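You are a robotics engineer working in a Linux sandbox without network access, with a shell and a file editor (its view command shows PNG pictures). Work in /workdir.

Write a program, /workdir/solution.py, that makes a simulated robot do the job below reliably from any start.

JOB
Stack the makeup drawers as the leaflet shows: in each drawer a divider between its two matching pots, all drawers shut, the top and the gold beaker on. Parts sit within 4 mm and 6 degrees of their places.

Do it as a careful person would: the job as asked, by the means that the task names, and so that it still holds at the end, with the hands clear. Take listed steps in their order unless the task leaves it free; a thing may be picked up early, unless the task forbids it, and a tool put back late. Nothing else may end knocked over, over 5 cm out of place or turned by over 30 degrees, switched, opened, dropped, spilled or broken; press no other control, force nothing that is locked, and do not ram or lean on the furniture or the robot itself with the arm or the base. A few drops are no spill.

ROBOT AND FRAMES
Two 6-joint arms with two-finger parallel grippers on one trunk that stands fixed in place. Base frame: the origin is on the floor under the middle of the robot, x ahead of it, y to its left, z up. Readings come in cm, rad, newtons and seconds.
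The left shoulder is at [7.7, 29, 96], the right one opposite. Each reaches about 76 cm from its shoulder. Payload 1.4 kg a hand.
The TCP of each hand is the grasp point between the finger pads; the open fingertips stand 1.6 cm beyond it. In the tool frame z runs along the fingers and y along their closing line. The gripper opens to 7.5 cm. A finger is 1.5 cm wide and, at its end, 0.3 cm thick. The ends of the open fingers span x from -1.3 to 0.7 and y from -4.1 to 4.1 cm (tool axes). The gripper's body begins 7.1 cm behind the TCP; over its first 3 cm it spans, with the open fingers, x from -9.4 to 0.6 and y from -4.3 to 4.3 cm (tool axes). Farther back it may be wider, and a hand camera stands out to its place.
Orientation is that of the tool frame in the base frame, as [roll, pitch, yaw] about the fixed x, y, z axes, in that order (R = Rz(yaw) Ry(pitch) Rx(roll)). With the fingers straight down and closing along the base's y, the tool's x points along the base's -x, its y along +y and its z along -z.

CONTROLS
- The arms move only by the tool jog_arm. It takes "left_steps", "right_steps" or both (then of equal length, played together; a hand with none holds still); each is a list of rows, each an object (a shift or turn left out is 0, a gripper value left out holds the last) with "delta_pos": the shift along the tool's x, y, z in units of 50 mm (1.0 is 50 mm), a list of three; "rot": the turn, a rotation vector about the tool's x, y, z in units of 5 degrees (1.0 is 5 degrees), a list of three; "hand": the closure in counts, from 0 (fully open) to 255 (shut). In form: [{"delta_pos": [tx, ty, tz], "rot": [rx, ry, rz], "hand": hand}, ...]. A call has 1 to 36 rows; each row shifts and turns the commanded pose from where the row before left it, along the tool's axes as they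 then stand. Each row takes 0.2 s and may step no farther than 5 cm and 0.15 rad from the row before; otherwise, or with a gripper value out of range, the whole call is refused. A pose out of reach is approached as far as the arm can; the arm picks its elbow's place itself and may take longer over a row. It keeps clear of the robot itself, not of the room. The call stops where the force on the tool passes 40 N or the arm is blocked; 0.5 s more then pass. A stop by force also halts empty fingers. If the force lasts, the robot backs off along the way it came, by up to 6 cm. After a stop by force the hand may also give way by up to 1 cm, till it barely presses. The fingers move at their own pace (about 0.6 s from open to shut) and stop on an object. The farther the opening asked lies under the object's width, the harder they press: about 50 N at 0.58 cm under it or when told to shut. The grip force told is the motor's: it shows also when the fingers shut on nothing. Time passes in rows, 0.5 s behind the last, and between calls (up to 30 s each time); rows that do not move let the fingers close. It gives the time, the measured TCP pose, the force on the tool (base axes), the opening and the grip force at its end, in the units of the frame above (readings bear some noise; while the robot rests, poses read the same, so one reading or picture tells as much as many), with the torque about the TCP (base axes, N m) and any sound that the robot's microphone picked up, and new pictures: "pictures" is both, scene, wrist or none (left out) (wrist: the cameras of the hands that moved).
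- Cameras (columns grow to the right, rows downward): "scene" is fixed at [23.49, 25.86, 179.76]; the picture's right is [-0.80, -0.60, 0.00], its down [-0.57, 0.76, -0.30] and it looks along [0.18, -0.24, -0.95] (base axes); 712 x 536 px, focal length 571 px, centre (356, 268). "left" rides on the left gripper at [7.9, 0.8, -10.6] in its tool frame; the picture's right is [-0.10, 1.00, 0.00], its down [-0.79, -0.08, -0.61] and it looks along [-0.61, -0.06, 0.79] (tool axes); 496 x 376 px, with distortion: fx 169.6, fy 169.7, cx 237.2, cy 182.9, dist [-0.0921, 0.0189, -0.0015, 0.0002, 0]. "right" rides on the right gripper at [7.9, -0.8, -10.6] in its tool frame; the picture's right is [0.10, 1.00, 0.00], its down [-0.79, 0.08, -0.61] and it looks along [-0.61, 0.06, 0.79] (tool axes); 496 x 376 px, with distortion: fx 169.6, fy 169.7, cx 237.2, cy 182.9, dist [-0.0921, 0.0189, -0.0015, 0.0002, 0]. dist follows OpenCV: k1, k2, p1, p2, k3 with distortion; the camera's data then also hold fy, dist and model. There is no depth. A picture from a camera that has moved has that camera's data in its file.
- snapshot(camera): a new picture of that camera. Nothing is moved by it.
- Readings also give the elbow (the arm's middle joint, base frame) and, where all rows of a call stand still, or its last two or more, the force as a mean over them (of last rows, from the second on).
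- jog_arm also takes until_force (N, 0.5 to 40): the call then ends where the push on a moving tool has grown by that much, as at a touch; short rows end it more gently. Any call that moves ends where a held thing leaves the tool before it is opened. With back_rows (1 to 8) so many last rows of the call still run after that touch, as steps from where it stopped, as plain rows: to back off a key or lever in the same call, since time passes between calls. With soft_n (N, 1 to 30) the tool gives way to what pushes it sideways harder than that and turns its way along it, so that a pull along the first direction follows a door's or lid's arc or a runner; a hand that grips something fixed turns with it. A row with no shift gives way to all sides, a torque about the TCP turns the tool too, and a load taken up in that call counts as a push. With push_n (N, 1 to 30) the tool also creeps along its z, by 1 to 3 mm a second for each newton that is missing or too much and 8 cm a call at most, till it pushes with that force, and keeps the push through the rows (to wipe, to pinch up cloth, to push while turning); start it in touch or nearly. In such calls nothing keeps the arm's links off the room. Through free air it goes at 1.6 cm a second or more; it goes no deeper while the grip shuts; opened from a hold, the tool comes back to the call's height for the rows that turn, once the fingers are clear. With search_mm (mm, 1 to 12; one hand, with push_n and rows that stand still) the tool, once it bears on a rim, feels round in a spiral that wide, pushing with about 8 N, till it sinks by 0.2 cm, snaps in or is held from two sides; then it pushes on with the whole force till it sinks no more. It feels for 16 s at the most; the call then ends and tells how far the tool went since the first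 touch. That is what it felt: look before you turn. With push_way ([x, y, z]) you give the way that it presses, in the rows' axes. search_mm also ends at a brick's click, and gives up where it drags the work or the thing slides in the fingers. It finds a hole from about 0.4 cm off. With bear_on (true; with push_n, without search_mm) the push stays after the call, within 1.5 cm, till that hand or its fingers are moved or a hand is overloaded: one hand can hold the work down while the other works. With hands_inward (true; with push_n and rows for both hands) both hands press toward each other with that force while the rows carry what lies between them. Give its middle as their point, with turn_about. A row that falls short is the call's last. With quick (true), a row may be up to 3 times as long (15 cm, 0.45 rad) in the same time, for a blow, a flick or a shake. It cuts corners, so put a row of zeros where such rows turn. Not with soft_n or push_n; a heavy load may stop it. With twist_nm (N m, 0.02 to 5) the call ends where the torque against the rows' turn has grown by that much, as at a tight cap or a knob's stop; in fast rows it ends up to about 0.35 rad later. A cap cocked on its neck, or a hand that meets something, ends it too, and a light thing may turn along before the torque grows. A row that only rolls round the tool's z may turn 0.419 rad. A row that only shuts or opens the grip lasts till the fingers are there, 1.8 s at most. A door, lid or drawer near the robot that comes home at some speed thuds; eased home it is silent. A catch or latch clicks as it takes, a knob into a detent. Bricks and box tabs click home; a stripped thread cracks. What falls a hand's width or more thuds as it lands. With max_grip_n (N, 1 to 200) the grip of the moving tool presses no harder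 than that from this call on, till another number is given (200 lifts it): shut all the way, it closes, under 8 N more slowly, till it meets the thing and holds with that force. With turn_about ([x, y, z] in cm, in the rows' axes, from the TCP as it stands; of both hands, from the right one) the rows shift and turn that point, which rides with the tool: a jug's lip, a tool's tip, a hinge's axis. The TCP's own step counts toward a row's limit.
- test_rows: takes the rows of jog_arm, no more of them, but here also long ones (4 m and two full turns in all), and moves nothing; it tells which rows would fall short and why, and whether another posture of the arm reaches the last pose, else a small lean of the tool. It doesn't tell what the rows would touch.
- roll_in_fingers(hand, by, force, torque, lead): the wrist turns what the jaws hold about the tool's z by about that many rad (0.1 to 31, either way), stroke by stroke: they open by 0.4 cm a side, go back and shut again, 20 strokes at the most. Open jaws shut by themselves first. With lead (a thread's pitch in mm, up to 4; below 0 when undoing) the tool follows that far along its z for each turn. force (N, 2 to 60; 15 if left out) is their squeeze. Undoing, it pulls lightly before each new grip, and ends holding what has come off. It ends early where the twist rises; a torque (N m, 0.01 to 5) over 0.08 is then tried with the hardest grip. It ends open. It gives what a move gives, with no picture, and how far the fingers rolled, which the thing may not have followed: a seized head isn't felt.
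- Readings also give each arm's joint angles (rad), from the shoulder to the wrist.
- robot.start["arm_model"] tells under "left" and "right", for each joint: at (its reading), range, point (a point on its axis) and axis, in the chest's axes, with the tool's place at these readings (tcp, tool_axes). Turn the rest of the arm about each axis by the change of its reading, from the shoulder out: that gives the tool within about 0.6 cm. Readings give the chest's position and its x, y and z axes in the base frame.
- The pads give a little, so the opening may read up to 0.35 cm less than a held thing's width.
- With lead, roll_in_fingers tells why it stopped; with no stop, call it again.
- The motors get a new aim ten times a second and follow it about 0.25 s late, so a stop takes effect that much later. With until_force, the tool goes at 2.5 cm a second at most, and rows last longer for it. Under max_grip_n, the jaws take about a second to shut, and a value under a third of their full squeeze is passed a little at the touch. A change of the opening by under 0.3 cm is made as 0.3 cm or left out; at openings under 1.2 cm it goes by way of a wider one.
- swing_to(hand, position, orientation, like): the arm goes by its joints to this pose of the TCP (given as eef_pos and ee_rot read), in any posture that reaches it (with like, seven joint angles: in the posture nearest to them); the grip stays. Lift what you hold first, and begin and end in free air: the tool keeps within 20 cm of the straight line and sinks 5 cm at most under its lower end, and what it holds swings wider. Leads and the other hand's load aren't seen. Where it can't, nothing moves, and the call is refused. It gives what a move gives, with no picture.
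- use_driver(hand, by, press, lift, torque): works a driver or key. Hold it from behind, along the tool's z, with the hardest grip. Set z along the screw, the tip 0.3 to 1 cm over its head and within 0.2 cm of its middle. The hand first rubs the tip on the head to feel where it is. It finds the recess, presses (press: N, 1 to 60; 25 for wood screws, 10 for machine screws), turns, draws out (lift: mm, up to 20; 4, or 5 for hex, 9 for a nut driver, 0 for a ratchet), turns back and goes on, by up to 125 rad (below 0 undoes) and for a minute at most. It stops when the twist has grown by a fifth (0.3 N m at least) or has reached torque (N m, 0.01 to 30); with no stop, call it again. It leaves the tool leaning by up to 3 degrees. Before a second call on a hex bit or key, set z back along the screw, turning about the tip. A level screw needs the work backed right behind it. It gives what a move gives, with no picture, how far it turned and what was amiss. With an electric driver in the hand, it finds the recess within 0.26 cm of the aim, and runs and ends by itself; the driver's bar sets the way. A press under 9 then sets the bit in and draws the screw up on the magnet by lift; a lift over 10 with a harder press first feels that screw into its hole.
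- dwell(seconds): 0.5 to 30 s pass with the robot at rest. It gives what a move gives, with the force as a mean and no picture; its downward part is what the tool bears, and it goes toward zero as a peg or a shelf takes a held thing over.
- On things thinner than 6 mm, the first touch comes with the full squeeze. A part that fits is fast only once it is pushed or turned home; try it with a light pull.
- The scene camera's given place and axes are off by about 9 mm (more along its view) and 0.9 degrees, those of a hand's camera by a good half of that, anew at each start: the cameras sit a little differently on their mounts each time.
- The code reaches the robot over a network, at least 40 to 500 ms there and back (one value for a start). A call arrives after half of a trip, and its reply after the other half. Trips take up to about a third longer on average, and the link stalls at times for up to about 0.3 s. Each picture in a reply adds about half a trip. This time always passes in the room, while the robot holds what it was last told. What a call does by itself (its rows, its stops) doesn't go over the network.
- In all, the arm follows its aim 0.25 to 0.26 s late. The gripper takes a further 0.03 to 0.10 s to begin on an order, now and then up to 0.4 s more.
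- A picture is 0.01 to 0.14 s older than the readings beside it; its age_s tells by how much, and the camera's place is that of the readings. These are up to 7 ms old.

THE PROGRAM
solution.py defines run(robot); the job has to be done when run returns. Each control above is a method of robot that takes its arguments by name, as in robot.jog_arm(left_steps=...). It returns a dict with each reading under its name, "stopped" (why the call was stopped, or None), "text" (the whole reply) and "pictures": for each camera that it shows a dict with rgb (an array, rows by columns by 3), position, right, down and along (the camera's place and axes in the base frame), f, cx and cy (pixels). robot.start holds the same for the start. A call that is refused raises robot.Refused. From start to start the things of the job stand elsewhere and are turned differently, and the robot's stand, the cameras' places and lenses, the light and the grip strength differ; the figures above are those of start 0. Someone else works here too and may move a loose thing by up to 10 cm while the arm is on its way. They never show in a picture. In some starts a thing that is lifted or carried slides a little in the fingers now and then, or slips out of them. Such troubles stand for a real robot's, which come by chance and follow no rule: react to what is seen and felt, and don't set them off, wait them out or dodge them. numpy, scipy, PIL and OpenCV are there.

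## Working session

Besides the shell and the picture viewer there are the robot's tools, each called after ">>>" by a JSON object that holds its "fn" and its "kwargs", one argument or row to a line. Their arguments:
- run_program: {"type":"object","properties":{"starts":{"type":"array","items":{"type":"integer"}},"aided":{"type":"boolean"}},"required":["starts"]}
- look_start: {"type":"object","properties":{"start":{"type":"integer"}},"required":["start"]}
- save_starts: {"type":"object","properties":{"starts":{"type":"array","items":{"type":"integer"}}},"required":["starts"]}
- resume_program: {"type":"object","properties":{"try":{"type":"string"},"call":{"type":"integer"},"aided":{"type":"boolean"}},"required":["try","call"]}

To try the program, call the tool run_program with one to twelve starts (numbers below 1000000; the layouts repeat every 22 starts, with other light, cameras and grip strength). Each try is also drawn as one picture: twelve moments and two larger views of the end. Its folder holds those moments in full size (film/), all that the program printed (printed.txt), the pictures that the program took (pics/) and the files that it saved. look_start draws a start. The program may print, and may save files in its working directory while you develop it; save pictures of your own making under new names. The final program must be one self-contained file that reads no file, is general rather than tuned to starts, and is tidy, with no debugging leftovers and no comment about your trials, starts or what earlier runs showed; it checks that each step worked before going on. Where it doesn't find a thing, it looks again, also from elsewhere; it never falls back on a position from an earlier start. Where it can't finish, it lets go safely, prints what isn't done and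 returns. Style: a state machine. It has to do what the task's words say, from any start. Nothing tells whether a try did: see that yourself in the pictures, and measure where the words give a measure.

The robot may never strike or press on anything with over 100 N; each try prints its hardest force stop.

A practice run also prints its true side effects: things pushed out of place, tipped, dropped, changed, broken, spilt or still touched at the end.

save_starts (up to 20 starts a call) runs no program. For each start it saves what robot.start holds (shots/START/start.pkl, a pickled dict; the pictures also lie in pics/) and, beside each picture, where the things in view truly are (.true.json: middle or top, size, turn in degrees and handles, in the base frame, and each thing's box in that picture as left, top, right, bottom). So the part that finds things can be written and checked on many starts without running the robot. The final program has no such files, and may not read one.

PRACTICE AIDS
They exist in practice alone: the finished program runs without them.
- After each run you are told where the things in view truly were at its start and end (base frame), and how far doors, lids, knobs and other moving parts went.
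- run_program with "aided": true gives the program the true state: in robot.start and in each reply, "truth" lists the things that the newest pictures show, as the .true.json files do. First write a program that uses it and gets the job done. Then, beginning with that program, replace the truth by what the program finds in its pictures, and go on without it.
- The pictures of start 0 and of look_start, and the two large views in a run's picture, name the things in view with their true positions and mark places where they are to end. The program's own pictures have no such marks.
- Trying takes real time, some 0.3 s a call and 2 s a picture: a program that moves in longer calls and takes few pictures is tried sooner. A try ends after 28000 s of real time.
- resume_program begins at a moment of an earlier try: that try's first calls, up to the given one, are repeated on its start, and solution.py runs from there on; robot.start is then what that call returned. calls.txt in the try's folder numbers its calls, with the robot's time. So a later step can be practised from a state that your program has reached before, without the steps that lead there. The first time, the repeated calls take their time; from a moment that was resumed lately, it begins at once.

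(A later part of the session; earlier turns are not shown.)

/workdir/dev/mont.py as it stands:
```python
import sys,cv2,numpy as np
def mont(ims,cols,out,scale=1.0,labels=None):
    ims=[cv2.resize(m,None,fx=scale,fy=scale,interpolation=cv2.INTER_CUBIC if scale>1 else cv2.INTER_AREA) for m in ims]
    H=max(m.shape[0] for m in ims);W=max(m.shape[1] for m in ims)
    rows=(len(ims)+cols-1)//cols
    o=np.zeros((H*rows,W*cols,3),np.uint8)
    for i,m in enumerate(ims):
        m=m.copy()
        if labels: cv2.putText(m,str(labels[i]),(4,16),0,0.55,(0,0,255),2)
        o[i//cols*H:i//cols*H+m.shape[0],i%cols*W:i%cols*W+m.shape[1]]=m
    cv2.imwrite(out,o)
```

```bash
cd /workdir; cat src/e_plan.py src/f_job.py
```

```text
# ---------------------------------------------------------------------------------- planning

TILTS = np.array([-12, 0, 10, 19, 28, 37, 46]) * DEG
WEDGE = 19 * DEG
PICK_LIFT = 5.5
PUT_DOWN_COST = 6.0


class Grips:
    """Ways to hold a kind of part: tool poses in the part's frame, each with its width and a cost.

    A hold is the point of the part's top that is gripped, the side that the camera is on in degrees,
    the width and the depth of the grip, and its cost. Each is tried with the tool tilted in its plane.
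    """

    def __init__(self, holds, squeeze):
        poses, widths, costs = [], [], []
        for (top, heading, width, depth, cost), tilt in itertools.product(holds, TILTS):
            rotation = spin(Z, heading * DEG - np.pi) @ spin(Y, -tilt) @ FINGERS_DOWN
            on_pad = np.array([-0.15, 0, 1.65]) - 0.6 * depth * np.array([np.sin(WEDGE), 0, np.cos(WEDGE)])
            poses.append(pose(rotation, top - 0.4 * depth * Z - rotation @ on_pad))
            widths.append(width)
            costs.append(cost + ((tilt - 14 * DEG) / (22 * DEG)) ** 2)
        self.poses, self.widths, self.costs, self.squeeze = np.array(poses), np.array(widths), np.array(costs), squeeze


def frame_holds(top, side_cost):
    return ([((0, 3.95, top), heading, 0.6, 2.8, 0) for heading in (0, 180)]
            + [((x, y, top), heading, 1.2, 2.8, side_cost) for x in (-6.5, 6.5)
               for y, heading in ((0.4, 90), (-0.4, -90))])


def round_holds(top, width, depth):
    return [((0, 0, top), heading, width, depth, 0) for heading in range(0, 360, 15)]


GRIPS = {
    'base': Grips(frame_holds(PLINTH + LEVEL, 1.5), 60),
    'frame': Grips(frame_holds(LEVEL, 0.3), 45),
    'drawer': Grips([((x, y, 3.6), heading, 0.26, 2.3, 0.7 * ((x > 0) == (heading == 0)))
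                     for x in (-2.5, 2.5) for y in (-3.75, 3.75) for heading in (0, 180)]
                    + [((x, 0, 3.6), heading, 0.26, 2.3, 0.3) for x in (-5.65, 5.65) for heading in (90, -90)], 40),
    'top': Grips([((0, 0, 3.8), heading, 0.55, 1.8, 0) for heading in (90, -90)]
                 + [((0, 0, 3.8), heading, 5.9, 1.8, 7) for heading in (0, 180)], 40),
    'divider': Grips([((0, 0, 3.1), heading, 0.4, 1.6, 0) for heading in (90, -90)], 40),
    'pot': Grips(round_holds(2.7, 3.8, 1.6), 25),
    'beaker': Grips(round_holds(7.0, 4.3, 2.5), 20),
}


class Step:
    """One part of the leaflet: its seat on the part below, and the height at which it first meets that part."""

    def __init__(self, kind, colour, support=None, seat=np.eye(4), mouth=0.0):
        self.kind, self.colour, self.support, self.seat, self.mouth = kind, colour, support, seat, mouth
        self.in_tower = support.in_tower @ seat if support else seat
        self.part, self.done = None, False

    def __str__(self):
        return f'{self.colour} {self.kind} at {self.in_tower[2, 3]:.0f} cm'

    @property
    def hover(self):
        return self.mouth + (2.8 if self.kind in ('drawer', 'divider', 'pot', 'beaker') else 2)


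def leaflet():
    steps = [Step('base', 'wood')]
    frame, foot = steps[0], PLINTH
    for colour in DRAWER_COLOURS:
        drawer = Step('drawer', colour, frame, shift(0, -0.32, foot + FRAME_FLOOR), LEVEL - FRAME_FLOOR)
        steps += [drawer, Step('divider', 'white', drawer, shift(z=DRAWER_FLOOR), 3.3)]
        steps += [Step('pot', colour, drawer, shift(x, 0, DRAWER_FLOOR), 3.3) for x in (-2.88, 2.88)]
        kind = 'top' if colour == DRAWER_COLOURS[-1] else 'frame'
        frame, foot = Step(kind, 'wood', frame, shift(z=foot + LEVEL), 0.8), 0
        steps.append(frame)
    return steps + [Step('beaker', 'gold', frame, shift(-3.3, 0, 0.8), 0.5)]


class Transfer:
    """A plan for one arm to take a part with one grip, to its seat or to a spot on the mat."""

    def __init__(self, cost, arm, part, grip, relabel, spot=None):
        grips = GRIPS[part.kind]
        self.cost, self.arm, self.part, self.relabel, self.spot = cost, arm, part, relabel, spot
        self.grip, self.width, self.squeeze = grips.poses[grip], grips.widths[grip], grips.squeeze


def overlap(points, obstacles, margin):
    """How far each set of points would have to rise to clear the obstacles, given as (shape, pose)."""
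    depths = [shape.depth_in(carry(inverse(T), points), margin).max(-1) for shape, T in obstacles]
    return np.max(depths + [MAT_TOP - points[..., 2].min(-1)], axis=0)


def gap(shape, T, other_shape, other):
    """The free room between the outline of a shape, at one or many poses, and that of another."""
    rooms = []
    for relative, own, far in ((inverse(other) @ T, other_shape, shape), (inverse(T) @ other, shape, other_shape)):
        rooms.append(np.abs(relative[..., :2, 3]) - own.size[:2] - np.abs(relative[..., :2, :2]) @ far.size[:2])
    return np.max(rooms, axis=(0, -1))


class Planner:
    """Chooses the tower's site, the arm and grip for each part, and paths over what is on the table."""

    def __init__(self, world, steps):
        self.world, self.steps, self.site = world, steps, None
        self.seat_costs = {step: self.seat_cost(step) for step in steps}

    def seat_cost(self, step):
        """The grips' costs, infinite where the hand would meet the tower at the part's seat."""
        grips, stand = GRIPS[step.kind], shift(z=MAT_TOP)
        tower = [(SHAPES[earlier.kind], stand @ earlier.in_tower) for earlier in self.steps[:self.steps.index(step)]]
        points = np.array([carry(stand @ step.in_tower @ grip, hand_points(width + 0.9))
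                           for grip, width in zip(grips.poses, grips.widths)])
        return (grips.costs + np.where(overlap(points, tower, 0.3) < -0.15, 0, np.inf)
                + 1.0 * (overlap(points, tower, 0.6) > -0.3))

    def obstacles(self, skip):
        return [(part.shape, part.pose) for part in self.world.known() if part is not skip]

    @staticmethod
    def reach_cost(arm, tools, lift):
        slack = np.minimum(arm.angles_for(tools)[1], arm.angles_for(raised(tools, lift))[1])
        return np.where(slack > 0.06, np.square(np.clip(0.3 - slack, 0, None) / 0.16), np.inf)

    def pick_costs(self, arm, part, careful=True):
        """For each grip, what it costs to take the part where it is, and which of its like turns is best."""
        grips, angles = GRIPS[part.kind], np.arange(part.shape.turns) * 2 * np.pi / part.shape.turns
        tools = part.pose @ pose(spin(Z, angles))[:, None] @ grips.poses
        costs = self.reach_cost(arm, tools, PICK_LIFT) + 0.15 * arm.angles_for(tools)[0][..., 5] ** 2
        if careful:
            others, worked_out = self.obstacles(part), {}
            for index in zip(*np.nonzero(np.isfinite(costs))):
                key = tuple(tools[index][:3].round(2).ravel() + 0.0)
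                if key not in worked_out:
                    worked_out[key] = self.crowding(part, tools[index], grips.widths[index[1]], others)
                costs[index] += worked_out[key]
        return costs.min(0), angles[costs.argmin(0)]

    def crowding(self, part, tool, width, others):
        """The cost of what is in the way of the open hand."""
        points = carry(tool, hand_points(self.opening(part, width)))
        others = [(shape, T) for shape, T in others if length(T[:2, 3] - tool[:2, 3]) < 24]
        if overlap(points, [(part.shape, part.pose)], 0.1) > 0 or overlap(points, others, 0.15) > 0:
            return np.inf
        return 1.5 * sum(overlap(points, others, margin) > -0.3 for margin in (0.5, 1.0))

    def opening(self, part, width):
        """How far the fingers open around a part: less inside the tower than on the mat."""
        return min(width + (1.1 if part.holder is self.world.base else 1.6), FULL_OPENING)

    def place_costs(self, arm, step, goals):
        costs = np.full(goals.shape[:-2] + self.seat_costs[step].shape, np.inf)
        usable = np.isfinite(self.seat_costs[step])
        tools = goals[..., None, :, :] @ GRIPS[step.kind].poses[usable]
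        costs[..., usable] = self.reach_cost(arm, tools, step.hover) + self.seat_costs[step][usable]
        return costs

    def free_spots(self, part, xs, ys, yaws):
        """Poses on the mat for a part (places x yaws), with the room that is left around each."""
        places = np.array(list(itertools.product(xs, ys, [MAT_TOP])))
        spots = pose(spin(Z, yaws), places[:, None])
        taken = self.obstacles(part)
        if self.site is not None and part is not self.world.base:
            taken.append((SHAPES['base'], self.site))
        room = np.min([gap(part.shape, spots, shape, T) for shape, T in taken], axis=0)
        return spots, np.where(self.world.on_mat(part.shape, spots, 0.8), room, -1)

    def choose_site(self):
        """Puts the tower where all its parts can be brought at the least cost."""
        sites, room = self.free_spots(self.world.base, np.arange(30, 56, 1.5), np.arange(-20, 22, 2.0),
                                      np.arange(-180, 1, 15) * DEG)
        sites, room = sites[room > 1.2], room[room > 1.2]
        total = 1.0 * np.clip(6 - room, 0, None) ** 2 + 3 * (1 + sites[:, 1, 0])
        waiting = self.world.known()
        for step in self.steps:
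            part = next(part for part in waiting if (part.kind, part.colour) == (step.kind, step.colour))
            waiting.remove(part)
            hopeful = total < total.min(initial=np.inf) + 25
            total, sites = total[hopeful], sites[hopeful]
            options = []
            for arm in self.world.arms:
                place = self.place_costs(arm, step, sites @ step.in_tower)
                options.append((place + self.pick_costs(arm, part, step.kind == 'base')[0]).min(-1))
                options.append(place.min(-1) + PUT_DOWN_COST * (10 if step.kind == 'divider' else 1.5))
            total = total + np.min(options, axis=0)
        self.site_cost = total.min(initial=np.inf)
        self.site = sites[total.argmin()] if np.isfinite(total).any() else None
        return self.site is not None

    def goal(self, step):
        return step.support.part.pose @ step.seat if step.support else self.site

    def transfer(self, step, parts):
        """The cheapest way to bring one of these parts to its seat, or to where it can be gripped anew."""
        places = {arm: self.place_costs(arm, step, self.goal(step)) for arm in self.world.arms}
        picks = {(arm, part): self.pick_costs(arm, part) for arm in self.world.arms for part in parts}
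        plans = []
        for (arm, part), (pick, relabels) in picks.items():
            grip = (pick + places[arm]).argmin()
            plans.append(Transfer((pick + places[arm])[grip], arm, part, grip, relabels[grip]))
        if min(plan.cost for plan in plans) > PUT_DOWN_COST + 2 and step.kind != 'divider':
            plans += [self.put_down(arm, part, *pick, places) for (arm, part), pick in picks.items()
                      if np.isfinite(pick[0]).any()]
        best = min(plans, key=lambda plan: plan.cost)
        return best if np.isfinite(best.cost) else None

    def put_down(self, arm, part, pick, relabels, places):
        """The best spot on the mat from which a second grip can take the part on."""
        grips = GRIPS[part.kind]
        spots, room = self.free_spots(part, np.arange(28, 62, 2.5), np.arange(-45, 50, 2.5), np.arange(0, 360, 15) * DEG)
        free = room > 1.2

        def best_grip(hand, costs):
            usable = np.argsort(costs)[:min(24, np.isfinite(costs).sum())]
            total = np.full(room.shape + costs.shape, np.inf)
            reach = self.reach_cost(hand, spots[free][:, None] @ grips.poses[usable], PICK_LIFT)
            total[(*(index[:, None] for index in np.nonzero(free)), usable)] = reach + costs[usable]
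            return total.min(-1), total.argmin(-1)

        first, grip = best_grip(arm, pick + grips.costs)
        second = np.min([best_grip(hand, costs)[0] for hand, costs in places.items()], axis=0)
        second = np.tile(second.reshape(len(spots), part.shape.turns, -1).min(1), part.shape.turns)
        way = length(spots[..., :2, 3] - part.pose[:2, 3])
        total = PUT_DOWN_COST + first + second + 0.3 * np.clip(5 - room, 0, None) ** 2 + 0.02 * way
        best = np.unravel_index(total.argmin(), total.shape)
        return Transfer(total[best], arm, part, grip[best], relabels[grip[best]], spots[best])

    def path(self, arm, goal, clearance=1.8):
        """Tool poses from where an arm is to a goal, carrying its load just over all that lies between."""
        start = arm.tool
        first, last = arm.linkage.solve(start)[0], arm.linkage.solve(goal)[0]
        count = int(max(np.abs(last - first).max() / 0.1, length(goal[:3, 3] - start[:3, 3]) / 2.2)) + 1
        ramp = np.r_[0, 0.1, 0.4, 0.9:count + 0.1, count + 0.4, count + 0.7, count + 0.8]
        shares = ramp / ramp[-1]
        tools = np.array([arm.linkage.forward(first + (last - first) * share)[0] for share in shares])
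        tools[:, 2, 3] = start[2, 3] + (goal[2, 3] - start[2, 3]) * shares
        points = hand_points(arm.opening)
        if arm.held:
            points = np.vstack([points, carry(arm.held.relative, arm.held.shape.underside)])
        needed = overlap(carry(tools, points), self.obstacles(arm.held), 1.2) + clearance
        way = np.r_[0, np.cumsum(length(np.diff(carry(tools, points[::20]), axis=0)).max(-1))]
        lifts = np.clip((needed - 0.8 * np.clip(np.abs(way - way[:, None]) - 2.5, 0, None)).max(1), 0, None)
        tools = raised(tools, lifts)
        return line(start, tools[0], 1.0) + list(tools) + line(tools[-1], goal, 1.0)


# ---------------------------------------------------------------------------------- the job

LOOKOUTS = ((36, 32, 93, 0), (44, 12, 92, -25), (50, 30, 91, 0), (30, 8, 93, -50), (40, 46, 92, 20))


def looking_from(arm, x, y, z, yaw, tilt=12):
    """A tool pose on the arm's own side of the table, given as for the left arm."""
    side = np.sign(arm.linkage.foot[1])
    return pose(spin(Z, side * yaw * DEG) @ spin(Y, -tilt * DEG) @ FINGERS_DOWN, (x, side * y, z))


class Job:
    """The state machine. Each state is a method that returns the next one."""

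    def __init__(self, robot):
        self.robot, self.world, self.steps = robot, World(robot), leaflet()
        self.planner = Planner(self.world, self.steps)
        self.step = self.plan = self.busy = None
        self.setbacks = 0

    def run(self, state):
        while state:
            state = state()

    # Moves that end with a look

    def travel(self, arm, goal, **options):
        if self.busy not in (None, arm):
            self.park(self.busy)
        self.busy = arm
        return self.world.look(arm, arm.sweep(self.planner.path(arm, goal), look=True, **options))

    def adjust(self, arm, goal, **options):
        return self.world.look(arm, arm.move(goal, look=True, **options))

    def park(self, arm, **options):
        self.busy = None
        return arm.sweep(self.planner.path(arm, looking_from(arm, 20, 37, 96, 25), 4), **options)

    def missing(self):
        return [part for part in self.world.parts if not part.found]

    def search_scene(self):
        view = View(self.robot.snapshot(camera='scene')['pictures']['scene'])
        if self.world.mat_rays is None:
            self.world.find_mat(view)
        for part in self.missing():
            self.world.search(view, self.world.scene_camera, part)

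    def search_from(self, arm, lookout):
        view, merits = self.travel(arm, looking_from(arm, *lookout), opening=FULL_OPENING)
        for part, merit in merits.items():
            if merit is not None and merit < GOOD_MATCH and not part.holder:
                part.rest = None
        for part in self.missing():
            self.world.search(view, arm.camera, part)

    # States

    def survey(self):
        for arm in self.world.arms:
            self.world.find_fingers(arm, self.robot.start)
            self.world.find_fingers(arm, self.park(arm, opening=FULL_OPENING, look=True))
        self.search_scene()
        for lookouts in (LOOKOUTS[:2], LOOKOUTS[2:]):
            for arm, lookout in itertools.product(self.world.arms, lookouts):
                self.search_from(arm, lookout)
            if not self.missing():
                return self.next_step if self.planner.choose_site() else self.give_up
        return self.give_up

    def next_step(self):
        self.step = next((step for step in self.steps if not step.done), None)
        self.setbacks = 0
        return self.choose_grip if self.step else self.finish

    def choose_grip(self):
        step, taken = self.step, [step.part for step in self.steps if step.done]
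        parts = [step.part] if step.part else [part for part in self.world.known() if part not in taken
                                               and (part.kind, part.colour) == (step.kind, step.colour)]
        self.plan = self.planner.transfer(step, parts) if parts else None
        if not self.plan or self.setbacks > 5:
            return self.give_up
        self.plan.part.relabel(self.plan.relabel)
        return self.approach

    def approach(self):
        arm, part, grip = self.plan.arm, self.plan.part, self.plan.grip
        expected, opening = part.pose, self.planner.opening(part, self.plan.width)
        part.doubt(spread((0.3, 0.3, 0), np.array([0, 0, 2])))
        _, merits = self.travel(arm, raised(expected @ grip, PICK_LIFT), opening=opening)
        for attempt in range(5):
            if (merits.get(part) or 0) < GOOD_MATCH:
                return self.give_up
            if length(to_twist(inverse(expected) @ part.pose) / spread(1.5, 10)) > 1:
                return self.choose_grip
            above = raised(part.pose @ grip, 3.6)
            if attempt and length(to_twist(inverse(above) @ arm.tool) / spread((0.25, 0.2, 0.5), 2)) < 1:
                break
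            _, merits = self.adjust(arm, above, gain=0.8 if attempt else 1)
        return self.grasp

    def grasp(self):
        arm, part, grip = self.plan.arm, self.plan.part, self.plan.grip
        for attempt in range(4):
            self.adjust(arm, part.pose @ grip, step=0.6, gain=0.8 if attempt else 0.95)
            error = to_twist(inverse(arm.tool) @ part.pose @ grip)
            if length(error / spread((0.25, 0.15, 0.25), 2)) < 1:
                break
        arm.play([arm.aim], opening=0, max_grip_n=self.plan.squeeze)
        if not self.plan.width - 0.45 < arm.opening < self.plan.width + 0.3:
            return self.give_up
        in_hand = from_twist(error * (1, 0, 1, 0, 1, 0)) @ inverse(grip)
        part.put(arm.tool @ in_hand, np.zeros(6), arm)
        part.doubt(spread((0.1, 0.07, 0.1), np.array([1, 1, 1])), grip)
        arm.held, self.step.part = part, part
        self.adjust(arm, raised(arm.tool, 2.5), step=0.6)
        return self.bring

    def target(self):
        return self.planner.goal(self.step) if self.plan.spot is None else self.plan.spot

    def tool_for(self, height):
        """The tool pose that holds the part at a height above its target."""
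        return self.target() @ shift(z=height) @ inverse(self.plan.part.relative)

    def misplacement(self):
        """How far the corners of the part's foot are beside their places, and how high above them."""
        foot = self.plan.part.shape.foot * (0.5 if self.plan.part.shape.turns > 2 else 1)
        offsets = carry(inverse(self.target()) @ self.plan.part.pose, foot) - foot
        return length(offsets[:, :2]).max(), offsets[:, 2]

    def bring(self):
        self.travel(self.plan.arm, self.tool_for(self.step.hover if self.plan.spot is None else 2))
        return self.line_up

    def line_up(self):
        arm = self.plan.arm
        free = self.plan.spot is not None or not self.step.support
        height = (0 if free else self.step.mouth) + 0.7
        for attempt in range(10):
            self.adjust(arm, self.tool_for(height), step=0.5, gain=0.75 if attempt else 0.9)
            beside, above = self.misplacement()
            if beside < (0.4 if free else 0.07 + 0.006 * attempt) and np.ptp(above) < 0.25:
                break
        return self.lower

    def lower(self):
        arm = self.plan.arm
        free = self.plan.spot is not None or not self.step.support
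        mouth = 0 if free else self.step.mouth
        for height in ([mouth - 0.9] if mouth > 1.5 else []) + [-0.1]:
            for attempt in range(4):
                self.adjust(arm, self.tool_for(height), step=0.2, gain=1)
                if self.misplacement()[1].max() < height + 0.3:
                    break
            else:
                self.setbacks += 1
                if self.setbacks < 3:
                    self.adjust(arm, self.tool_for(mouth + 1.2), step=0.4)
                    return self.line_up
        return self.release

    def release(self):
        arm, part = self.plan.arm, self.plan.part
        in_tower = self.plan.spot is None and self.step.support
        arm.play([arm.aim], opening=self.plan.width + 1.1)
        arm.held = None
        part.put(part.pose, spread(0.12, 1.2), self.world.base if in_tower else None)
        self.adjust(arm, raised(arm.tool, 4), step=0.5)
        return self.check

    def check(self):
        if self.plan.spot is not None:
            return self.choose_grip
        self.step.done = True
        return self.next_step

    def finish(self):
        if self.busy:
            self.park(self.busy)
        for step in self.steps:
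            if not step.done:
                print('Not done:', step)

    def give_up(self):
        return self.finish


def run(robot):
    job = Job(robot)
    job.run(job.survey)
```

```bash
cd /workdir; cat dev/harness.py dev/build.sh dev/lib.py dev/ed.py; cat runs/009_start129/log.txt; ls runs/009_start129 | head -60
```

```text
# ======== development only
import pickle, traceback, os, time as _time
np.set_printoptions(precision=2, suppress=True, linewidth=220)
class Rec:
    def __init__(s, robot): s.r = robot; s.start = robot.start; s.Refused = robot.Refused; s.n = 0; s.pics = 0; s.last = robot.start; s.calls = []
    def __getattr__(s, name):
        if name.startswith('__'): raise AttributeError(name)
        def call(**k):
            r = getattr(s.r, name)(**k); s.n += 1; s.last = r
            s.calls.append((s.n, name, k, {a: b for a, b in r.items() if a not in ('pictures', 'text', 'truth')}))
            if r.get('stopped'): LOG('   STOPPED', r['stopped'])
            if r.get('sound') or 'sound' in r.get('text', '') or 'heard' in r.get('text', ''): LOG('   SOUND', [l for l in r['text'].split('\n') if 'sound' in l or 'heard' in l])
            return r
        return call
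_out = None; JOB = None; REC = None; TRACE = []
def LOG(*a): print(*a, file=_out, flush=True)
def _truth(reply):
    H = dict(base=3.3, frame=2.7, top=1.9, drawer=1.8, divider=1.55, pot=1.35); o = []
    for t in reply.get('truth', []):
        k = t['name'].split()[-1]
        if k in H: o.append((k, pose(spin(Z, t['yaw'] * DEG), t['centre']) @ shift(0, .8 * (k == 'drawer'), -H[k]), t['tilt']))
    return o
def _snap(tag, view, eye, reply, cam):
    cv2.imwrite(f'v{REC.n:04d}.jpg', reply['pictures'][cam]['rgb'][..., ::-1], [1, 97])
    TRACE.append(dict(n=REC.n, tag=tag, eye=eye, pic={k: v for k, v in reply['pictures'][cam].items() if k != 'rgb'}, covered=np.packbits(view.covered), truth=reply.get('truth'),
                      parts=[(p.kind, p.colour, p.pose, isinstance(p.holder, Arm)) for p in JOB.world.known()]))
_look = World.look
def look(self, arm, reply):
    view, m = _look(self, arm, reply); j = JOB; s = f"  #{REC.n} t{reply['t']:.0f} {arm.side[0]} w{arm.opening:.2f} F{np.round(reply[arm.side + '_contact_force']).astype(int)} off{arm.reading[:3, 3] - arm.aim[:3, 3]}"
    f = lambda T: f"{to_twist(T)[:3]}{(to_twist(T)[3:] / DEG).round(1)}"
    try:
        p = j.plan.part
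        if STATE in ('approach', 'grasp') and not arm.held: s += ' tool@grip ' + f(inverse(p.pose) @ arm.tool @ inverse(j.plan.grip) if 0 else inverse(p.pose @ shift(*j.plan.grip[:3, 3])) @ arm.tool @ inverse(pose(j.plan.grip[:3, :3])))
        elif STATE != 'survey':
            s += ' part@goal ' + f(inverse(j.target()) @ p.pose)
            if arm.held: s += ' hand ' + f(p.relative @ j.plan.grip)
            tr = _truth(reply)
            if tr and j.step.support and j.plan.spot is None:
                near = lambda q: min([t for t in tr if t[0] == q.kind], key=lambda t: length(t[1][:3, 3] - q.pose[:3, 3] - ZOFF[0]))
                a, b = near(p), near(j.step.support.part); ZOFF[0] = b[1][:3, 3] - j.step.support.part.pose[:3, 3]; E = inverse(b[1] @ j.step.seat) @ a[1]
                s += f" TRUE {E[:3, 3]} {(yaw_of(E) / DEG + 90) % 180 - 90:.0f} t{a[2]}"
    except Exception: pass
    LOG(s, '|', ' '.join(f'{q.kind[:2]}{"*" * (j.plan is not None and q is j.plan.part)}{x * 100:.0f}' for q, x in m.items() if x is not None))
    _snap(STATE, view, arm.camera()[0], reply, arm.side)
    return view, m
World.look = look; ZOFF = [np.zeros(3)]
def _save(name, state):
    JOB.robot = JOB.world.robot = None
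    for a in JOB.world.arms: a.robot = None
    pickle.dump((JOB, state, REC.n), open(name, 'wb')); _attach()
def _attach():
    JOB.robot = JOB.world.robot = REC
    for a in JOB.world.arms: a.robot = REC
def run(robot):
    global _out, JOB, REC, STATE
    _out = open('log.txt', 'w'); REC = Rec(robot)
    import sys, types
    mod = sys.modules.setdefault('sol', types.ModuleType('sol'))
    for k, v in list(globals().items()):
        if isinstance(v, type) and v.__module__ == Job.__module__ and v is not Job: v.__module__ = 'sol'; setattr(mod, k, v)
    Job.__module__ = 'sol'; mod.Job = Job
    if RESUME:
        JOB, name, REC.n = pickle.load(open(RESUME, 'rb')); _attach(); state = getattr(JOB, name)
        for p in JOB.world.parts: p.shape = SHAPES[p.kind]
        for a, b in zip(JOB.steps, leaflet()): a.seat, a.mouth, a.in_tower = b.seat, b.mouth, b.in_tower
        JOB.planner.seat_costs = {s: JOB.planner.seat_cost(s) for s in JOB.steps}
    else:
        JOB = Job(REC); state = JOB.survey
    def traced(name, method):
        def wrapper(self):
            global STATE
            STATE = name
            if name == 'next_step':
                done = sum(s.done for s in self.steps); _save(f'state{done:02d}_{REC.n}.pkl', name)
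                if done >= STOP_AFTER: raise KeyboardInterrupt
            extra = ''
            if name == 'approach':
                p = self.plan; extra = f"{self.step} {p.arm.side} at {p.part.pose[:3, 3]} yaw {yaw_of(p.part.pose) / DEG:.0f} grip {p.grip[:3, 3]} tilt {tilt_of(p.grip @ pose(FINGERS_DOWN)) / DEG:.0f} cost {p.cost:.1f} spot {None if p.spot is None else (p.spot[:2, 3], round(yaw_of(p.spot) / DEG))}"
            LOG(name, extra)
            return method(self)
        return wrapper
    names = list(vars(Job)); helpers = ('target', 'tool_for', 'misplacement')
    import inspect
    for name in names[names.index('survey'):]:
        m = vars(Job)[name]
        if inspect.isfunction(m) and name not in helpers and m.__code__.co_argcount == 1: setattr(Job, name, traced(name, m))
    state = getattr(JOB, state.__name__); t0 = _time.process_time()
    try: JOB.run(state)
    except KeyboardInterrupt: pass
    except Exception: LOG(traceback.format_exc()); print('CRASH', traceback.format_exc()[-300:])
    LOG('end cpu', round(_time.process_time() - t0), 'site', JOB.planner.site is not None and (JOB.planner.site[:2, 3], round(yaw_of(JOB.planner.site) / DEG)))
    pickle.dump((TRACE, REC.calls), open('trace.pkl', 'wb'))
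#!/bin/bash
# build.sh            -> final program;  build.sh dev [stop_after] [state.pkl] -> with the logging harness
cd /workdir; cat src/*.py > solution.py
if [ "$1" = dev ]; then cat dev/harness.py >> solution.py; echo "STOP_AFTER = ${2:-99}; RESUME = '${3}'" >> solution.py; fi
python -c "import solution"
import glob,pickle,sys,os,json,time
for _f in sorted(glob.glob('/workdir/src/*.py')): exec(compile(open(_f).read(),_f,'exec'))
sys.path.insert(0,'/workdir/dev')
from mont import mont
np.set_printoptions(precision=2,suppress=True,linewidth=220)
def truth_parts(things):
    out=[]
    for t in things:
        k=t['name'].split()[-1];c=t['centre'];S=SHAPES[k]
        out.append((k,t['name'],pose(spin(Z,t['yaw']*DEG),c)@shift(0,.8 if k=='drawer' else 0,-t['size'][2]/2 if 0 else -dict(base=3.3,frame=2.7,top=1.9,drawer=1.8,divider=1.55,pot=1.35)[k]),t['tilt']))
    return out
def draw(w,view,eye,z=2,parts=None):
    im=cv2.resize(np.clip(view.image,0,255).astype(np.uint8)[...,::-1],None,fx=z,fy=z,interpolation=cv2.INTER_CUBIC)
    c=cv2.resize(view.covered,None,fx=z,fy=z,interpolation=0);im[cv2.morphologyEx(c,cv2.MORPH_GRADIENT,np.ones((2,2)))>0]=(255,0,255)
    for p in parts or w.known():
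        s=w.in_sight(view,eye,p,p.pose,p.shape.points)
        for u in view.project(carry(inverse(eye)@p.pose,p.shape.points[s])): cv2.circle(im,tuple(np.round((u+.5)*z-.5).astype(int).tolist()),1,(0,0,255) if isinstance(p.holder,Arm) else (0,255,0),-1)
    return im
def rigid(A,B):
    a,b=A.mean(0),B.mean(0);H=(A-a)[:,:2].T@(B-b)[:,:2];th=np.arctan2(H[0,1]-H[1,0],H[0,0]+H[1,1]);R=spin(Z,th);return pose(R,b-R@a)
def versus(w,tp):
    P=[p for p in w.known() if any(k==p.kind for k,*_ in tp)];Ts=[min([T for k,n,T,t in tp if k==p.kind],key=lambda T:length(T[:3,3]-p.pose[:3,3])) for p in P]
    G=rigid(np.array([p.pose[:3,3] for p in P]),np.array([T[:3,3] for T in Ts]));out={}
    for p,T in zip(P,Ts):
        M=G@p.pose;per=2*np.pi/p.shape.turns;out[p]=np.r_[M[:3,3]-T[:3,3],0 if p.kind=='pot' else ((yaw_of(M)-yaw_of(T)+per/2)%per-per/2)/DEG]
    return out
def sub(p,*pairs):
    p='/workdir/src/'+p+'.py' if '/' not in p else p
    s=open(p).read()
    for a,b in zip(pairs[::2],pairs[1::2]):
        assert a in s,(p,a)
        s=s.replace(a,b)
    open(p,'w').write(s)
def cut(p,a,b,new):
    p='/workdir/src/'+p+'.py'
    s=open(p).read();i=s.index(a);j=s.index(b,i) if b else len(s)
    open(p,'w').write(s[:i]+new+s[j:])
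survey 
  #4 t20 l w7.51 F[-2  1  0] off[-0.19  0.14 -0.05] | dr54 fr57
  #5 t25 l w7.51 F[-2  2 -1] off[0.07 0.05 0.15] | fr56 dr64 dr53 ba48 dr54
  #7 t35 r w7.51 F[-2  0  0] off[-0.19  0.03 -0.07] | po65 po62 be43 po58 po62 po58
  #8 t40 r w7.51 F[0 1 1] off[-0.05 -0.07  0.1 ] | po61 po66 ba42 ra30 po67 po67
  #10 t52 l w7.51 F[-3  0 -1] off[-0.14  0.07  0.13] | dr58 fr61 dr62 dr46
  #11 t58 l w7.51 F[ 1 -1  0] off[ 0.16 -0.06 -0.02] | fr63
  #12 t64 l w7.51 F[-1 -1  0] off[-0.09 -0.14 -0.04] | dr58 dr55
  #14 t74 r w7.51 F[-3  1 -1] off[ 0.01 -0.08  0.22] | po62 be60 ra20 po53 po67
  #15 t81 r w7.51 F[ 0  0 -1] off[ 0.13  0.02 -0.16] | po57 po67 po65 po62
  #16 t87 r w7.51 F[-2  0  0] off[ 0.08  0.19 -0.05] | be57 po63 po67 po65 po60
next_step 
choose_grip 
approach wood base at 0 cm left at [51.28  0.57 74.81] yaw -6 grip [-0.68  3.95  4.51] tilt 19 cost 0.1 spot None
  #18 t100 l w2.21 F[-3  2  0] off[ 0.01 -0.04  0.26] tool@grip [-0.06 -0.    5.62][-0.8  0.1  0.5] | ba*60 fr56 dr50 fr50 dr46 po67 di58
  #19 t101 l w2.21 F[ 7 -4  0] off[ 0.11 -0.13  0.49] tool@grip [ 0.1  -0.08  3.8 ][-0.3 -0.1  0.1] | ba*61 fr55 dr49 fr51 po61 dr49 di56
grasp 
  #20 t104 l w2.21 F[ 3 -1  1] off[ 0.06 -0.14  0.46] tool@grip [-0.06 -0.01  0.17][ 0.2 -0.1 -0.1] | ba*59 fr60 dr34 fr47 ra48 di47 di59
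  #22 t107 l w0.57 F[ 6 -4 -5] off[-0.71  0.45 -1.4 ] part@goal [-5.21  7.19  0.53][-1.1  3.1 98.9] hand [-0.01 -0.02  0.16][ 0.1  0.  -0. ] | ba*59 fr59 dr50 fr45 dr45 di54 di56
bring 
  #23 t114 l w0.57 F[ 0  1 -4] off[-0.08  0.57 -1.6 ] part@goal [-0.79 -0.17  0.52][-1.   1.6  1.2] hand [-0.01 -0.01  0.14][-0.   0.1 -0.2] | ba*61 ra52 di34
line_up 
  #24 t115 l w0.57 F[ 3 -1 -4] off[-0.1   0.67 -2.02] part@goal [-0.18 -0.14  0.3 ][-0.6  0.3  0.3] hand [-0.   -0.01  0.13][-0.1 -0.  -0.2] | ba*60 ra51 di29
lower 
  #25 t117 l w0.57 F[-1  2 -6] off[-0.2   0.87 -1.72] part@goal [-0.12 -0.13  0.24][ 0.  -0.  -0.1] hand [ 0.   -0.01  0.13][-0.1 -0.  -0.2] | ba*60 ra55 di21
  #26 t118 l w0.57 F[ 2  0 -4] off[-0.27  0.96 -1.37] part@goal [-0.05 -0.11  0.24][-0.  0. -0.] hand [ 0.   -0.01  0.13][-0.1 -0.  -0.1] | ba*60 ra56 di20
  #27 t120 l w0.57 F[-2  3 -4] off[-0.37  1.08 -1.11] part@goal [-0.06 -0.1   0.21][-0.1 -0.  -0.1] hand [ 0.   -0.01  0.12][-0.1 -0.  -0.2] | ba*60 ra57 di23
  #28 t121 l w0.57 F[-4  4 -2] off[-0.42  1.15 -0.88] part@goal [-0.04 -0.06  0.19][-0.2 -0.1 -0.2] hand [ 0.01 -0.01  0.12][ 0.  -0.1 -0.1] | ba*60 ra54 di25
  #29 t123 l w0.57 F[ 9 -6 -5] off[-0.09  0.72 -1.53] part@goal [0.44 0.4  0.43][ 0.8 -0.5  0.1] hand [ 0.   -0.01  0.13][-0.  -0.1 -0.1] | ba*60 ra52 di40
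line_up 
  #30 t124 l w0.57 F[ 2 -1 -5] off[-0.3   0.57 -1.89] part@goal [ 0.25 -0.17  0.32][-0.2 -0.  -0. ] hand [ 0.   -0.01  0.13][-0.  -0.1 -0.1] | ba*60 ra51 di29
lower 
  #31 t126 l w0.57 F[-10   5  -6] off[-0.42  0.58 -1.64] part@goal [ 0.23 -0.19  0.22][-0.3 -0.1 -0.1] hand [ 0.   -0.01  0.13][-0.1 -0.1 -0.2] | ba*60 ra55 di30
  #32 t127 l w0.57 F[ 2 -2 -3] off[-0.62  0.43 -1.34] part@goal [ 0.22 -0.15  0.2 ][ 0.  -0.1 -0. ] hand [ 0.   -0.01  0.13][-0.  -0.1 -0.2] | ba*59 ra53 di28
  #33 t128 l w0.57 F[-6  2 -2] off[-0.79  0.33 -1.08] part@goal [ 0.2  -0.13  0.2 ][-0.1 -0.1 -0.1] hand [ 0.   -0.01  0.13][-0.  -0.  -0.2] | ba*60 ra55 di27
  #34 t130 l w0.57 F[ 0 -2 -1] off[-0.92  0.21 -0.8 ] part@goal [ 0.2 -0.1  0.2][-0.1 -0.3  0. ] hand [ 0.   -0.01  0.13][ 0.  -0.  -0.3] | ba*60 ra55 di26
  #35 t132 l w0.57 F[-1  0 -4] off[-0.47  0.33 -1.65] part@goal [-0.27  0.35  0.29][ 0.2  0.  -0.2] hand [ 0.   -0.01  0.13][-0.  -0.  -0.2] | ba*60 ra56 di20
line_up 
  #36 t133 l w0.57 F[ 4 -4 -5] off[-0.27  0.33 -1.99] part@goal [-0.29  0.32  0.29][ 0.2  0.  -0.2] hand [ 0.01 -0.01  0.13][-0.1 -0.  -0.2] | ba*60 ra53 di22
  #37 t134 l w0.57 F[ 1  0 -7] off[-0.37  0.62 -2.3 ] part@goal [-0.36 -0.15  0.35][-0.6  0.4  0.2] hand [ 0.01 -0.01  0.13][-0.1 -0.  -0.2] | ba*60 ra51 di23
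  #38 t136 l w0.57 F[ 2 -2 -7] off[-0.44  0.7  -2.58] part@goal [-0.16 -0.19  0.33][-0.4  0.4 -0.1] hand [ 0.01 -0.01  0.13][-0.1 -0.  -0.2] | ba*60 ra51 di28
lower 
  #39 t137 l w0.57 F[ 6 -3 -5] off[-0.44  0.8  -2.17] part@goal [-0.09  0.    0.29][0.4 0.1 0.1] hand [ 0.   -0.01  0.13][-0.1 -0.1 -0.2] | ba*60 ra47 di29
  #40 t139 l w0.57 F[-1  1 -5] off[-0.29  0.78 -1.71] part@goal [0.03 0.26 0.36][ 0.7 -0.1  0.1] hand [ 0.   -0.01  0.13][-0.1 -0.1 -0.2] | ba*60 ra61 di34
  #41 t140 l w0.57 F[-7  6 -5] off[-0.11  0.67 -1.34] part@goal [0.1  0.29 0.27][ 0.5 -0.   0. ] hand [ 0.   -0.01  0.12][-0.1 -0.  -0.2] | ba*60 ra54 di34
  #42 t142 l w0.57 F[ 2 -2 -1] off[ 0.13  0.53 -0.91] part@goal [0.12 0.32 0.28][ 0.6 -0.1  0. ] hand [ 0.   -0.01  0.12][-0.  -0.  -0.2] | ba*60 ra50 di33
release 
  #44 t146 l w1.67 F[-5  4  0] off[ 0.17  0.16 -0.2 ] part@goal [0.34 0.34 0.32][-0.1 -0.2 -0. ] | ba*60 di51 di52
check 
next_step 
choose_grip 
approach yellow drawer at 2 cm left at [52.07 33.   74.8 ] yaw -91 grip [ 1.85 -3.75  2.92] tilt 10 cost 0.4 spot None
  #45 t152 l w1.67 F[ 1  0 -1] off[-0.1  -0.36 -0.37] tool@grip [0.69 0.31 5.79][-0.2 -0.7 -1.1] | dr*58 dr11 to59 fr11 dr23 fr56
  #46 t154 l w1.67 F[ 0 -1  1] off[ 0.07 -0.41  0.21] tool@grip [0.08 0.2  4.22][ 1.  -0.1 -0.5] | dr*59 dr9 to58 fr55 dr48 fr58
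  #47 t155 l w1.67 F[-2 -1  1] off[-0.03 -0.38  0.1 ] tool@grip [ 0.02 -0.08  3.64][ 0.1  0.1 -0.2] | dr*60 dr52 to58 fr66 dr49 fr59
grasp 
  #48 t157 l w1.67 F[0 0 0] off[ 0.06 -0.2   0.3 ] tool@grip [-0.17  0.02  0.39][-0.   0.2  0.1] | dr*58 dr53 to59 fr49 fr61
  #49 t159 l w1.67 F[1 0 1] off[ 0.15 -0.15  0.36] tool@grip [-0.17  0.08  0.16][0.1 0.3 0.2] | dr*53 dr53 to59 fr47 fr61
  #50 t160 l w1.67 F[1 0 1] off[ 0.13 -0.06  0.33] tool@grip [-0.11  0.   -0.02][ 0.  -0.   0.2] | dr*54 dr53 to58 fr45 fr12
  #52 t164 l w0.27 F[ 0  0 -2] off[-0.52  0.01 -0.66] part@goal [-36.47  -0.3   -0.17][-1.3 -0.1 14.7] hand [-0.17  0.   -0.1 ][-0.3 -0.2 -0.2] TRUE [-36.36  -0.95  -0.1 ] 16 t1 | dr*56 dr54 to59 fr55 fr62
bring 
  #53 t170 l w0.27 F[-2  1 -2] off[-0.1   0.15  0.11] part@goal [-0.16 -0.11  7.75][-0.8 -0.2  0.4] hand [-0.16  0.01 -0.12][-0.1 -0.1 -0.3] TRUE [-0.16 -0.17  7.8 ] 1 t1 | dr*56 ba60
line_up 
  #54 t172 l w0.27 F[ 1 -1  1] off[-0.14 -0.01  0.19] part@goal [ 0.15 -0.03  5.27][-0.  -0.2 -0. ] hand [-0.16  0.01 -0.12][-0.1 -0.1 -0.3] TRUE [ 0.14 -0.09  5.3 ] 0 t0 | dr*53 ba59 di53
  #55 t173 l w0.27 F[ 0 -1  0] off[-0.18 -0.03  0.29] part@goal [ 0.14 -0.06  5.1 ][-0.1 -0.2 -0.1] hand [-0.17  0.01 -0.12][-0.  -0.1 -0.3] TRUE [ 0.14 -0.09  5.1 ] 0 t1 | dr*54 ba59 di54
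  #56 t175 l w0.27 F[1 0 0] off[-0.24 -0.05  0.27] part@goal [ 0.11 -0.1   4.92][-0.1 -0.2 -0. ] hand [-0.17  0.02 -0.13][ 0.  -0.1 -0.3] TRUE [ 0.14 -0.09  5.  ] 0 t1 | dr*51 ba58 di57
  #57 t176 l w0.27 F[-3  3  1] off[-0.24  0.11 -0.01] part@goal [-0.07 -0.11  4.67][-0.2  0.4  0. ] hand [-0.17  0.02 -0.12][ 0.1 -0.1 -0.3] TRUE [-0.07 -0.14  4.8 ] 1 t0 | dr*52 ba61 di54
  #58 t177 l w0.27 F[-2  3  0] off[-0.29  0.05  0.03] part@goal [-0.02 -0.02  4.87][-0.2  0.3  0. ] hand [-0.17  0.02 -0.13][ 0.2 -0.1 -0.4] TRUE [ 0.   -0.02  4.9 ] 1 t0 | dr*54 ba59 di58
lower 
  #59 t180 l w0.27 F[ 2 -2  4] off[-0.12 -0.06  0.83] part@goal [0.1  0.17 4.14][ 0.3 -0.1  0. ] hand [-0.17  0.02 -0.15][ 0.2 -0.1 -0.4] TRUE [0.08 0.1  4.2 ] 0 t1 | dr*50 ba59 di55
  #60 t182 l w0.27 F[ 2 -2  5] off[ 0.03 -0.17  1.58] part@goal [0.13 0.21 4.11][ 0.9 -0.5 -0. ] hand [-0.17  0.03 -0.14][ 0.3 -0.2 -0.3] TRUE [0.18 0.13 4.2 ] 0 t1 | dr*50 ba61 di54
  #61 t184 l w0.27 F[-6  9  7] off[ 0.08 -0.41  2.28] part@goal [0.17 0.23 4.08][ 0.8 -0.5 -0.2] hand [-0.17  0.03 -0.14][ 0.4 -0.2 -0.3] TRUE [0.15 0.23 4.2 ] 0 t1 | dr*49 ba59 di57
  #62 t186 l w0.27 F[-3  3 11] off[ 0.31 -0.56  2.96] part@goal [0.18 0.24 4.04][ 0.5 -0.5 -0.2] hand [-0.16  0.04 -0.14][ 0.5 -0.2 -0.3] TRUE [0.15 0.23 4.2 ] 0 t1 | dr*50 ba58 di56
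  #63 t188 l w0.27 F[-2  2  4] off[ 0.42 -0.75  1.72] part@goal [0.16 0.23 4.13][ 0.1 -0.4 -0. ] hand [-0.16  0.04 -0.14][ 0.5 -0.2 -0.3] TRUE [0.14 0.23 4.2 ] 1 t1 | dr*50 ba58 di54
line_up 
  #64 t189 l w0.27 F[-2  2  1] off[ 0.52 -0.79  1.05] part@goal [0.1  0.13 4.15][-0.4  0.   0.1] hand [-0.16  0.04 -0.15][ 0.5 -0.2 -0.4] TRUE [0.17 0.13 4.2 ] 1 t0 | dr*52 ba60 di55
  #65 t191 l w0.27 F[ 3 -2  1] off[ 0.58 -0.84  0.55] part@goal [0.08 0.09 4.16][-0.5  0.  -0. ] hand [-0.16  0.04 -0.15][ 0.5 -0.2 -0.4] TRUE [0.07 0.1  4.2 ] 1 t0 | dr*51 ba58 di53
  #66 t192 l w0.27 F[ 3 -3 -1] off[ 0.08 -0.56 -0.29] part@goal [-0.07 -0.63  3.77][-1.5  0.6 -0.2] hand [-0.17  0.05 -0.15][ 0.5 -0.3 -0.4] TRUE [-0.01 -0.65  3.8 ] 0 t1 | dr*52 ba64 po42 di56
  #67 t194 l w0.27 F[-6  7 -3] off[-0.33 -0.09 -0.68] part@goal [-0.22 -0.82  4.18][-1.8  0.9 -0.2] hand [-0.17  0.05 -0.15][ 0.5 -0.2 -0.4] TRUE [-0.18 -0.8   4.2 ] 0 t1 | dr*51 ba65 po40 di55
  #68 t195 l w0.27 F[ 2 -2 -3] off[-0.44  0.18 -0.62] part@goal [-0.32 -0.47  4.78][-0.8  1.1  0.1] hand [-0.17  0.04 -0.16][ 0.5 -0.2 -0.4] TRUE [-0.27 -0.51  4.8 ] 1 t1 | dr*51 ba65 di57
  #69 t196 l w0.27 F[ 0  0 -2] off[-0.34  0.11 -0.53] part@goal [-0.05 -0.    5.01][0.3 0.4 0.2] hand [-0.17  0.05 -0.16][ 0.6 -0.2 -0.4] TRUE [ 0.   -0.02  5.  ] 1 t1 | dr*50 ba56 di54
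lower 
  #70 t199 l w0.27 F[-1  1  1] off[-0.2   0.01  0.27] part@goal [0.1  0.24 4.18][ 0.7 -0.4  0.1] hand [-0.17  0.05 -0.16][ 0.6 -0.2 -0.4] TRUE [0.04 0.2  4.2 ] 1 t2 | dr*51 ba60 di56
  #71 t201 l w0.27 F[-3  2  2] off[-0.03 -0.13  1.05] part@goal [0.1  0.24 4.15][ 0.7 -0.5  0.1] hand [-0.17  0.05 -0.16][ 0.6 -0.2 -0.4] TRUE [0.14 0.23 4.2 ] 1 t2 | dr*51 ba61 di56
  #72 t203 l w0.27 F[-2  3  5] off[ 0.11 -0.33  1.82] part@goal [0.14 0.28 4.14][ 0.7 -0.4 -0.3] hand [-0.17  0.05 -0.16][ 0.6 -0.2 -0.4] TRUE [0.15 0.23 4.2 ] 0 t2 | dr*49 ba59 di55
  #73 t206 l w0.27 F[-1  1  8] off[ 0.38 -0.48  2.56] part@goal [0.14 0.27 4.11][ 0.7 -0.6  0.2] hand [-0.17  0.05 -0.16][ 0.6 -0.2 -0.4] TRUE [0.14 0.23 4.2 ] 1 t2 | dr*50 ba60 di54
  #74 t207 l w0.27 F[-4  3  2] off[ 0.51 -0.58  1.39] part@goal [0.09 0.21 4.19][-0.  -0.3  0.2] hand [-0.17  0.05 -0.17][ 0.7 -0.2 -0.4] TRUE [0.14 0.23 4.2 ] 1 t1 | dr*52 ba59 di57
line_up 
  #75 t209 l w0.27 F[ 1 -2  0] off[ 0.24 -0.5   0.55] part@goal [-0.08 -0.29  3.9 ][-1.   0.2 -0. ] hand [-0.17  0.05 -0.17][ 0.7 -0.2 -0.3] TRUE [-0.03 -0.24  3.9 ] 0 t0 | dr*48 ba63 po30 di54
  #76 t210 l w0.27 F[-1  1 -1] off[ 0.03 -0.28 -0.1 ] part@goal [-0.08 -0.41  3.96][-1.2  0.5 -0.2] hand [-0.17  0.05 -0.18][ 0.6 -0.3 -0.4] TRUE [ 0.03 -0.43  3.9 ] 0 t0 | dr*49 ba65 po36 di55
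  #77 t212 l w0.27 F[ 0  1 -2] off[-0.18 -0.1  -0.54] part@goal [-0.07 -0.46  4.18][-1.2  0.6 -0. ] hand [-0.17  0.04 -0.18][ 0.6 -0.3 -0.4] TRUE [-0.07 -0.46  4.2 ] 0 t1 | dr*51 ba64 po29 di55
  #78 t213 l w0.27 F[ 0 -1 -2] off[-0.29  0.06 -0.57] part@goal [-0.16 -0.29  4.68][-0.5  0.6  0. ] hand [-0.17  0.05 -0.17][ 0.7 -0.3 -0.3] TRUE [-0.14 -0.27  4.7 ] 1 t1 | dr*50 ba63 di55
  #79 t214 l w0.27 F[ 0 -1 -2] off[-0.33  0.14 -0.6 ] part@goal [-0.11 -0.17  4.81][-0.2  0.5  0. ] hand [-0.16  0.05 -0.17][ 0.7 -0.2 -0.3] TRUE [-0.04 -0.24  4.8 ] 1 t1 | dr*51 ba60 di56
  #80 t216 l w0.27 F[ 2 -2 -2] off[-0.33  0.18 -0.57] part@goal [-0.05 -0.07  4.94][-0.   0.4 -0.1] hand [-0.16  0.05 -0.17][ 0.7 -0.2 -0.4] TRUE [ 0.03 -0.12  5.  ] 1 t1 | dr*50 ba56 di55
lower 
  #81 t219 l w0.27 F[ 1 -2  1] off[-0.09 -0.05  0.26] part@goal [0.2  0.41 4.24][ 1.1 -0.4  0.1] hand [-0.16  0.05 -0.18][ 0.7 -0.3 -0.4] TRUE [0.21 0.35 4.3 ] 1 t2 | dr*36 ba60 di56
  #82 t221 l w0.27 F[1 0 4] off[ 0.22 -0.31  1.1 ] part@goal [0.21 0.41 4.2 ][ 1.3 -0.6  0.1] hand [-0.16  0.05 -0.18][ 0.7 -0.3 -0.4] TRUE [0.21 0.35 4.2 ] 1 t2 | dr*37 ba59 di55
  #83 t223 l w0.27 F[-2  1  5] off[ 0.43 -0.62  1.85] part@goal [0.22 0.39 4.14][ 1.2 -1.   0.1] hand [-0.16  0.05 -0.18][ 0.7 -0.3 -0.4] TRUE [0.21 0.35 4.2 ] 1 t2 | dr*37 ba59 di55
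  #84 t225 l w0.27 F[-2  2  8] off[ 0.76 -0.95  2.58] part@goal [0.25 0.43 4.12][ 0.8 -0.9 -0.1] hand [-0.16  0.05 -0.18][ 0.7 -0.3 -0.4] TRUE [0.22 0.35 4.2 ] 0 t2 | dr*48 ba58 di57
  #85 t230 l w0.27 F[-2  3 22] off[ 1.22 -1.45  6.42] part@goal [0.3  0.46 3.91][ 1.8 -1.8  0.1] hand [-0.16  0.06 -0.21][ 0.6 -0.7 -0.4] TRUE [0.21 0.35 4.1 ] 1 t4 | dr*35 ba58 di47
  #86 t236 l w0.27 F[-9  9 33] off[ 1.81 -2.01  9.51] part@goal [0.32 0.56 3.19][ 1.7 -2.8  0.6] hand [-0.14  0.11 -0.3 ][ 0.7 -3.4 -0.6] TRUE [0.18 0.44 4.1 ] 0 t6 | dr*23 ba50 di13
   STOPPED stopped in row 1 (left hand): the arm was blocked; the commanded pose is now the measured one
Traceback (most recent call last):
  File "solution.py", line 1470, in run
    try: JOB.run(state)
         ~~~~~~~^^^^^^^
  File "solution.py", line 1212, in run
    state = state()
  File "solution.py", line 1462, in wrapper
    return method(self)
  File "solution.py", line 1343, in lower
    self.adjust(arm, self.tool_for(height), step=0.2, gain=1)
    ~~~~~~~~~~~^^^^^^^^^^^^^^^^^^^^^^^^^^^^^^^^^^^^^^^^^^^^^^
  File "solution.py", line 1223, in adjust
    return self.world.look(arm, arm.move(goal, look=True, **options))
                                ~~~~~~~~^^^^^^^^^^^^^^^^^^^^^^^^^^^^
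  File "solution.py", line 644, in move
    return self.play(line(self.aim, self.aim_at(goal, gain), step, 0.05 * step), **options)
           ~~~~~~~~~^^^^^^^^^^^^^^^^^^^^^^^^^^^^^^^^^^^^^^^^^^^^^^^^^^^^^^^^^^^^^^^^^^^^^^^
  File "solution.py", line 635, in play
    raise Stopped(reply['stopped'])
sol.Stopped: stopped in row 1 (left hand): the arm was blocked; the commanded pose is now the measured one

end cpu 27 site (array([42., -2.]), -105)
calls.txt
film
film.png
log.txt
pics
printed.txt
solution.py
state00_16.pkl
state01_44.pkl
trace.pkl
v0004.jpg
v0005.jpg
v0007.jpg
v0008.jpg
v0010.jpg
v0011.jpg
v0012.jpg
v0014.jpg
v0015.jpg
v0016.jpg
v0018.jpg
v0019.jpg
v0020.jpg
v0022.jpg
v0023.jpg
v0024.jpg
v0025.jpg
v0026.jpg
v0027.jpg
v0028.jpg
v0029.jpg
v0030.jpg
v0031.jpg
v0032.jpg
v0033.jpg
v0034.jpg
v0035.jpg
v0036.jpg
v0037.jpg
v0038.jpg
v0039.jpg
v0040.jpg
v0041.jpg
v0042.jpg
v0044.jpg
v0045.jpg
v0046.jpg
v0047.jpg
v0048.jpg
v0049.jpg
v0050.jpg
v0052.jpg
v0053.jpg
v0054.jpg
v0055.jpg
v0056.jpg
v0057.jpg
v0058.jpg
v0059.jpg
v0060.jpg
```

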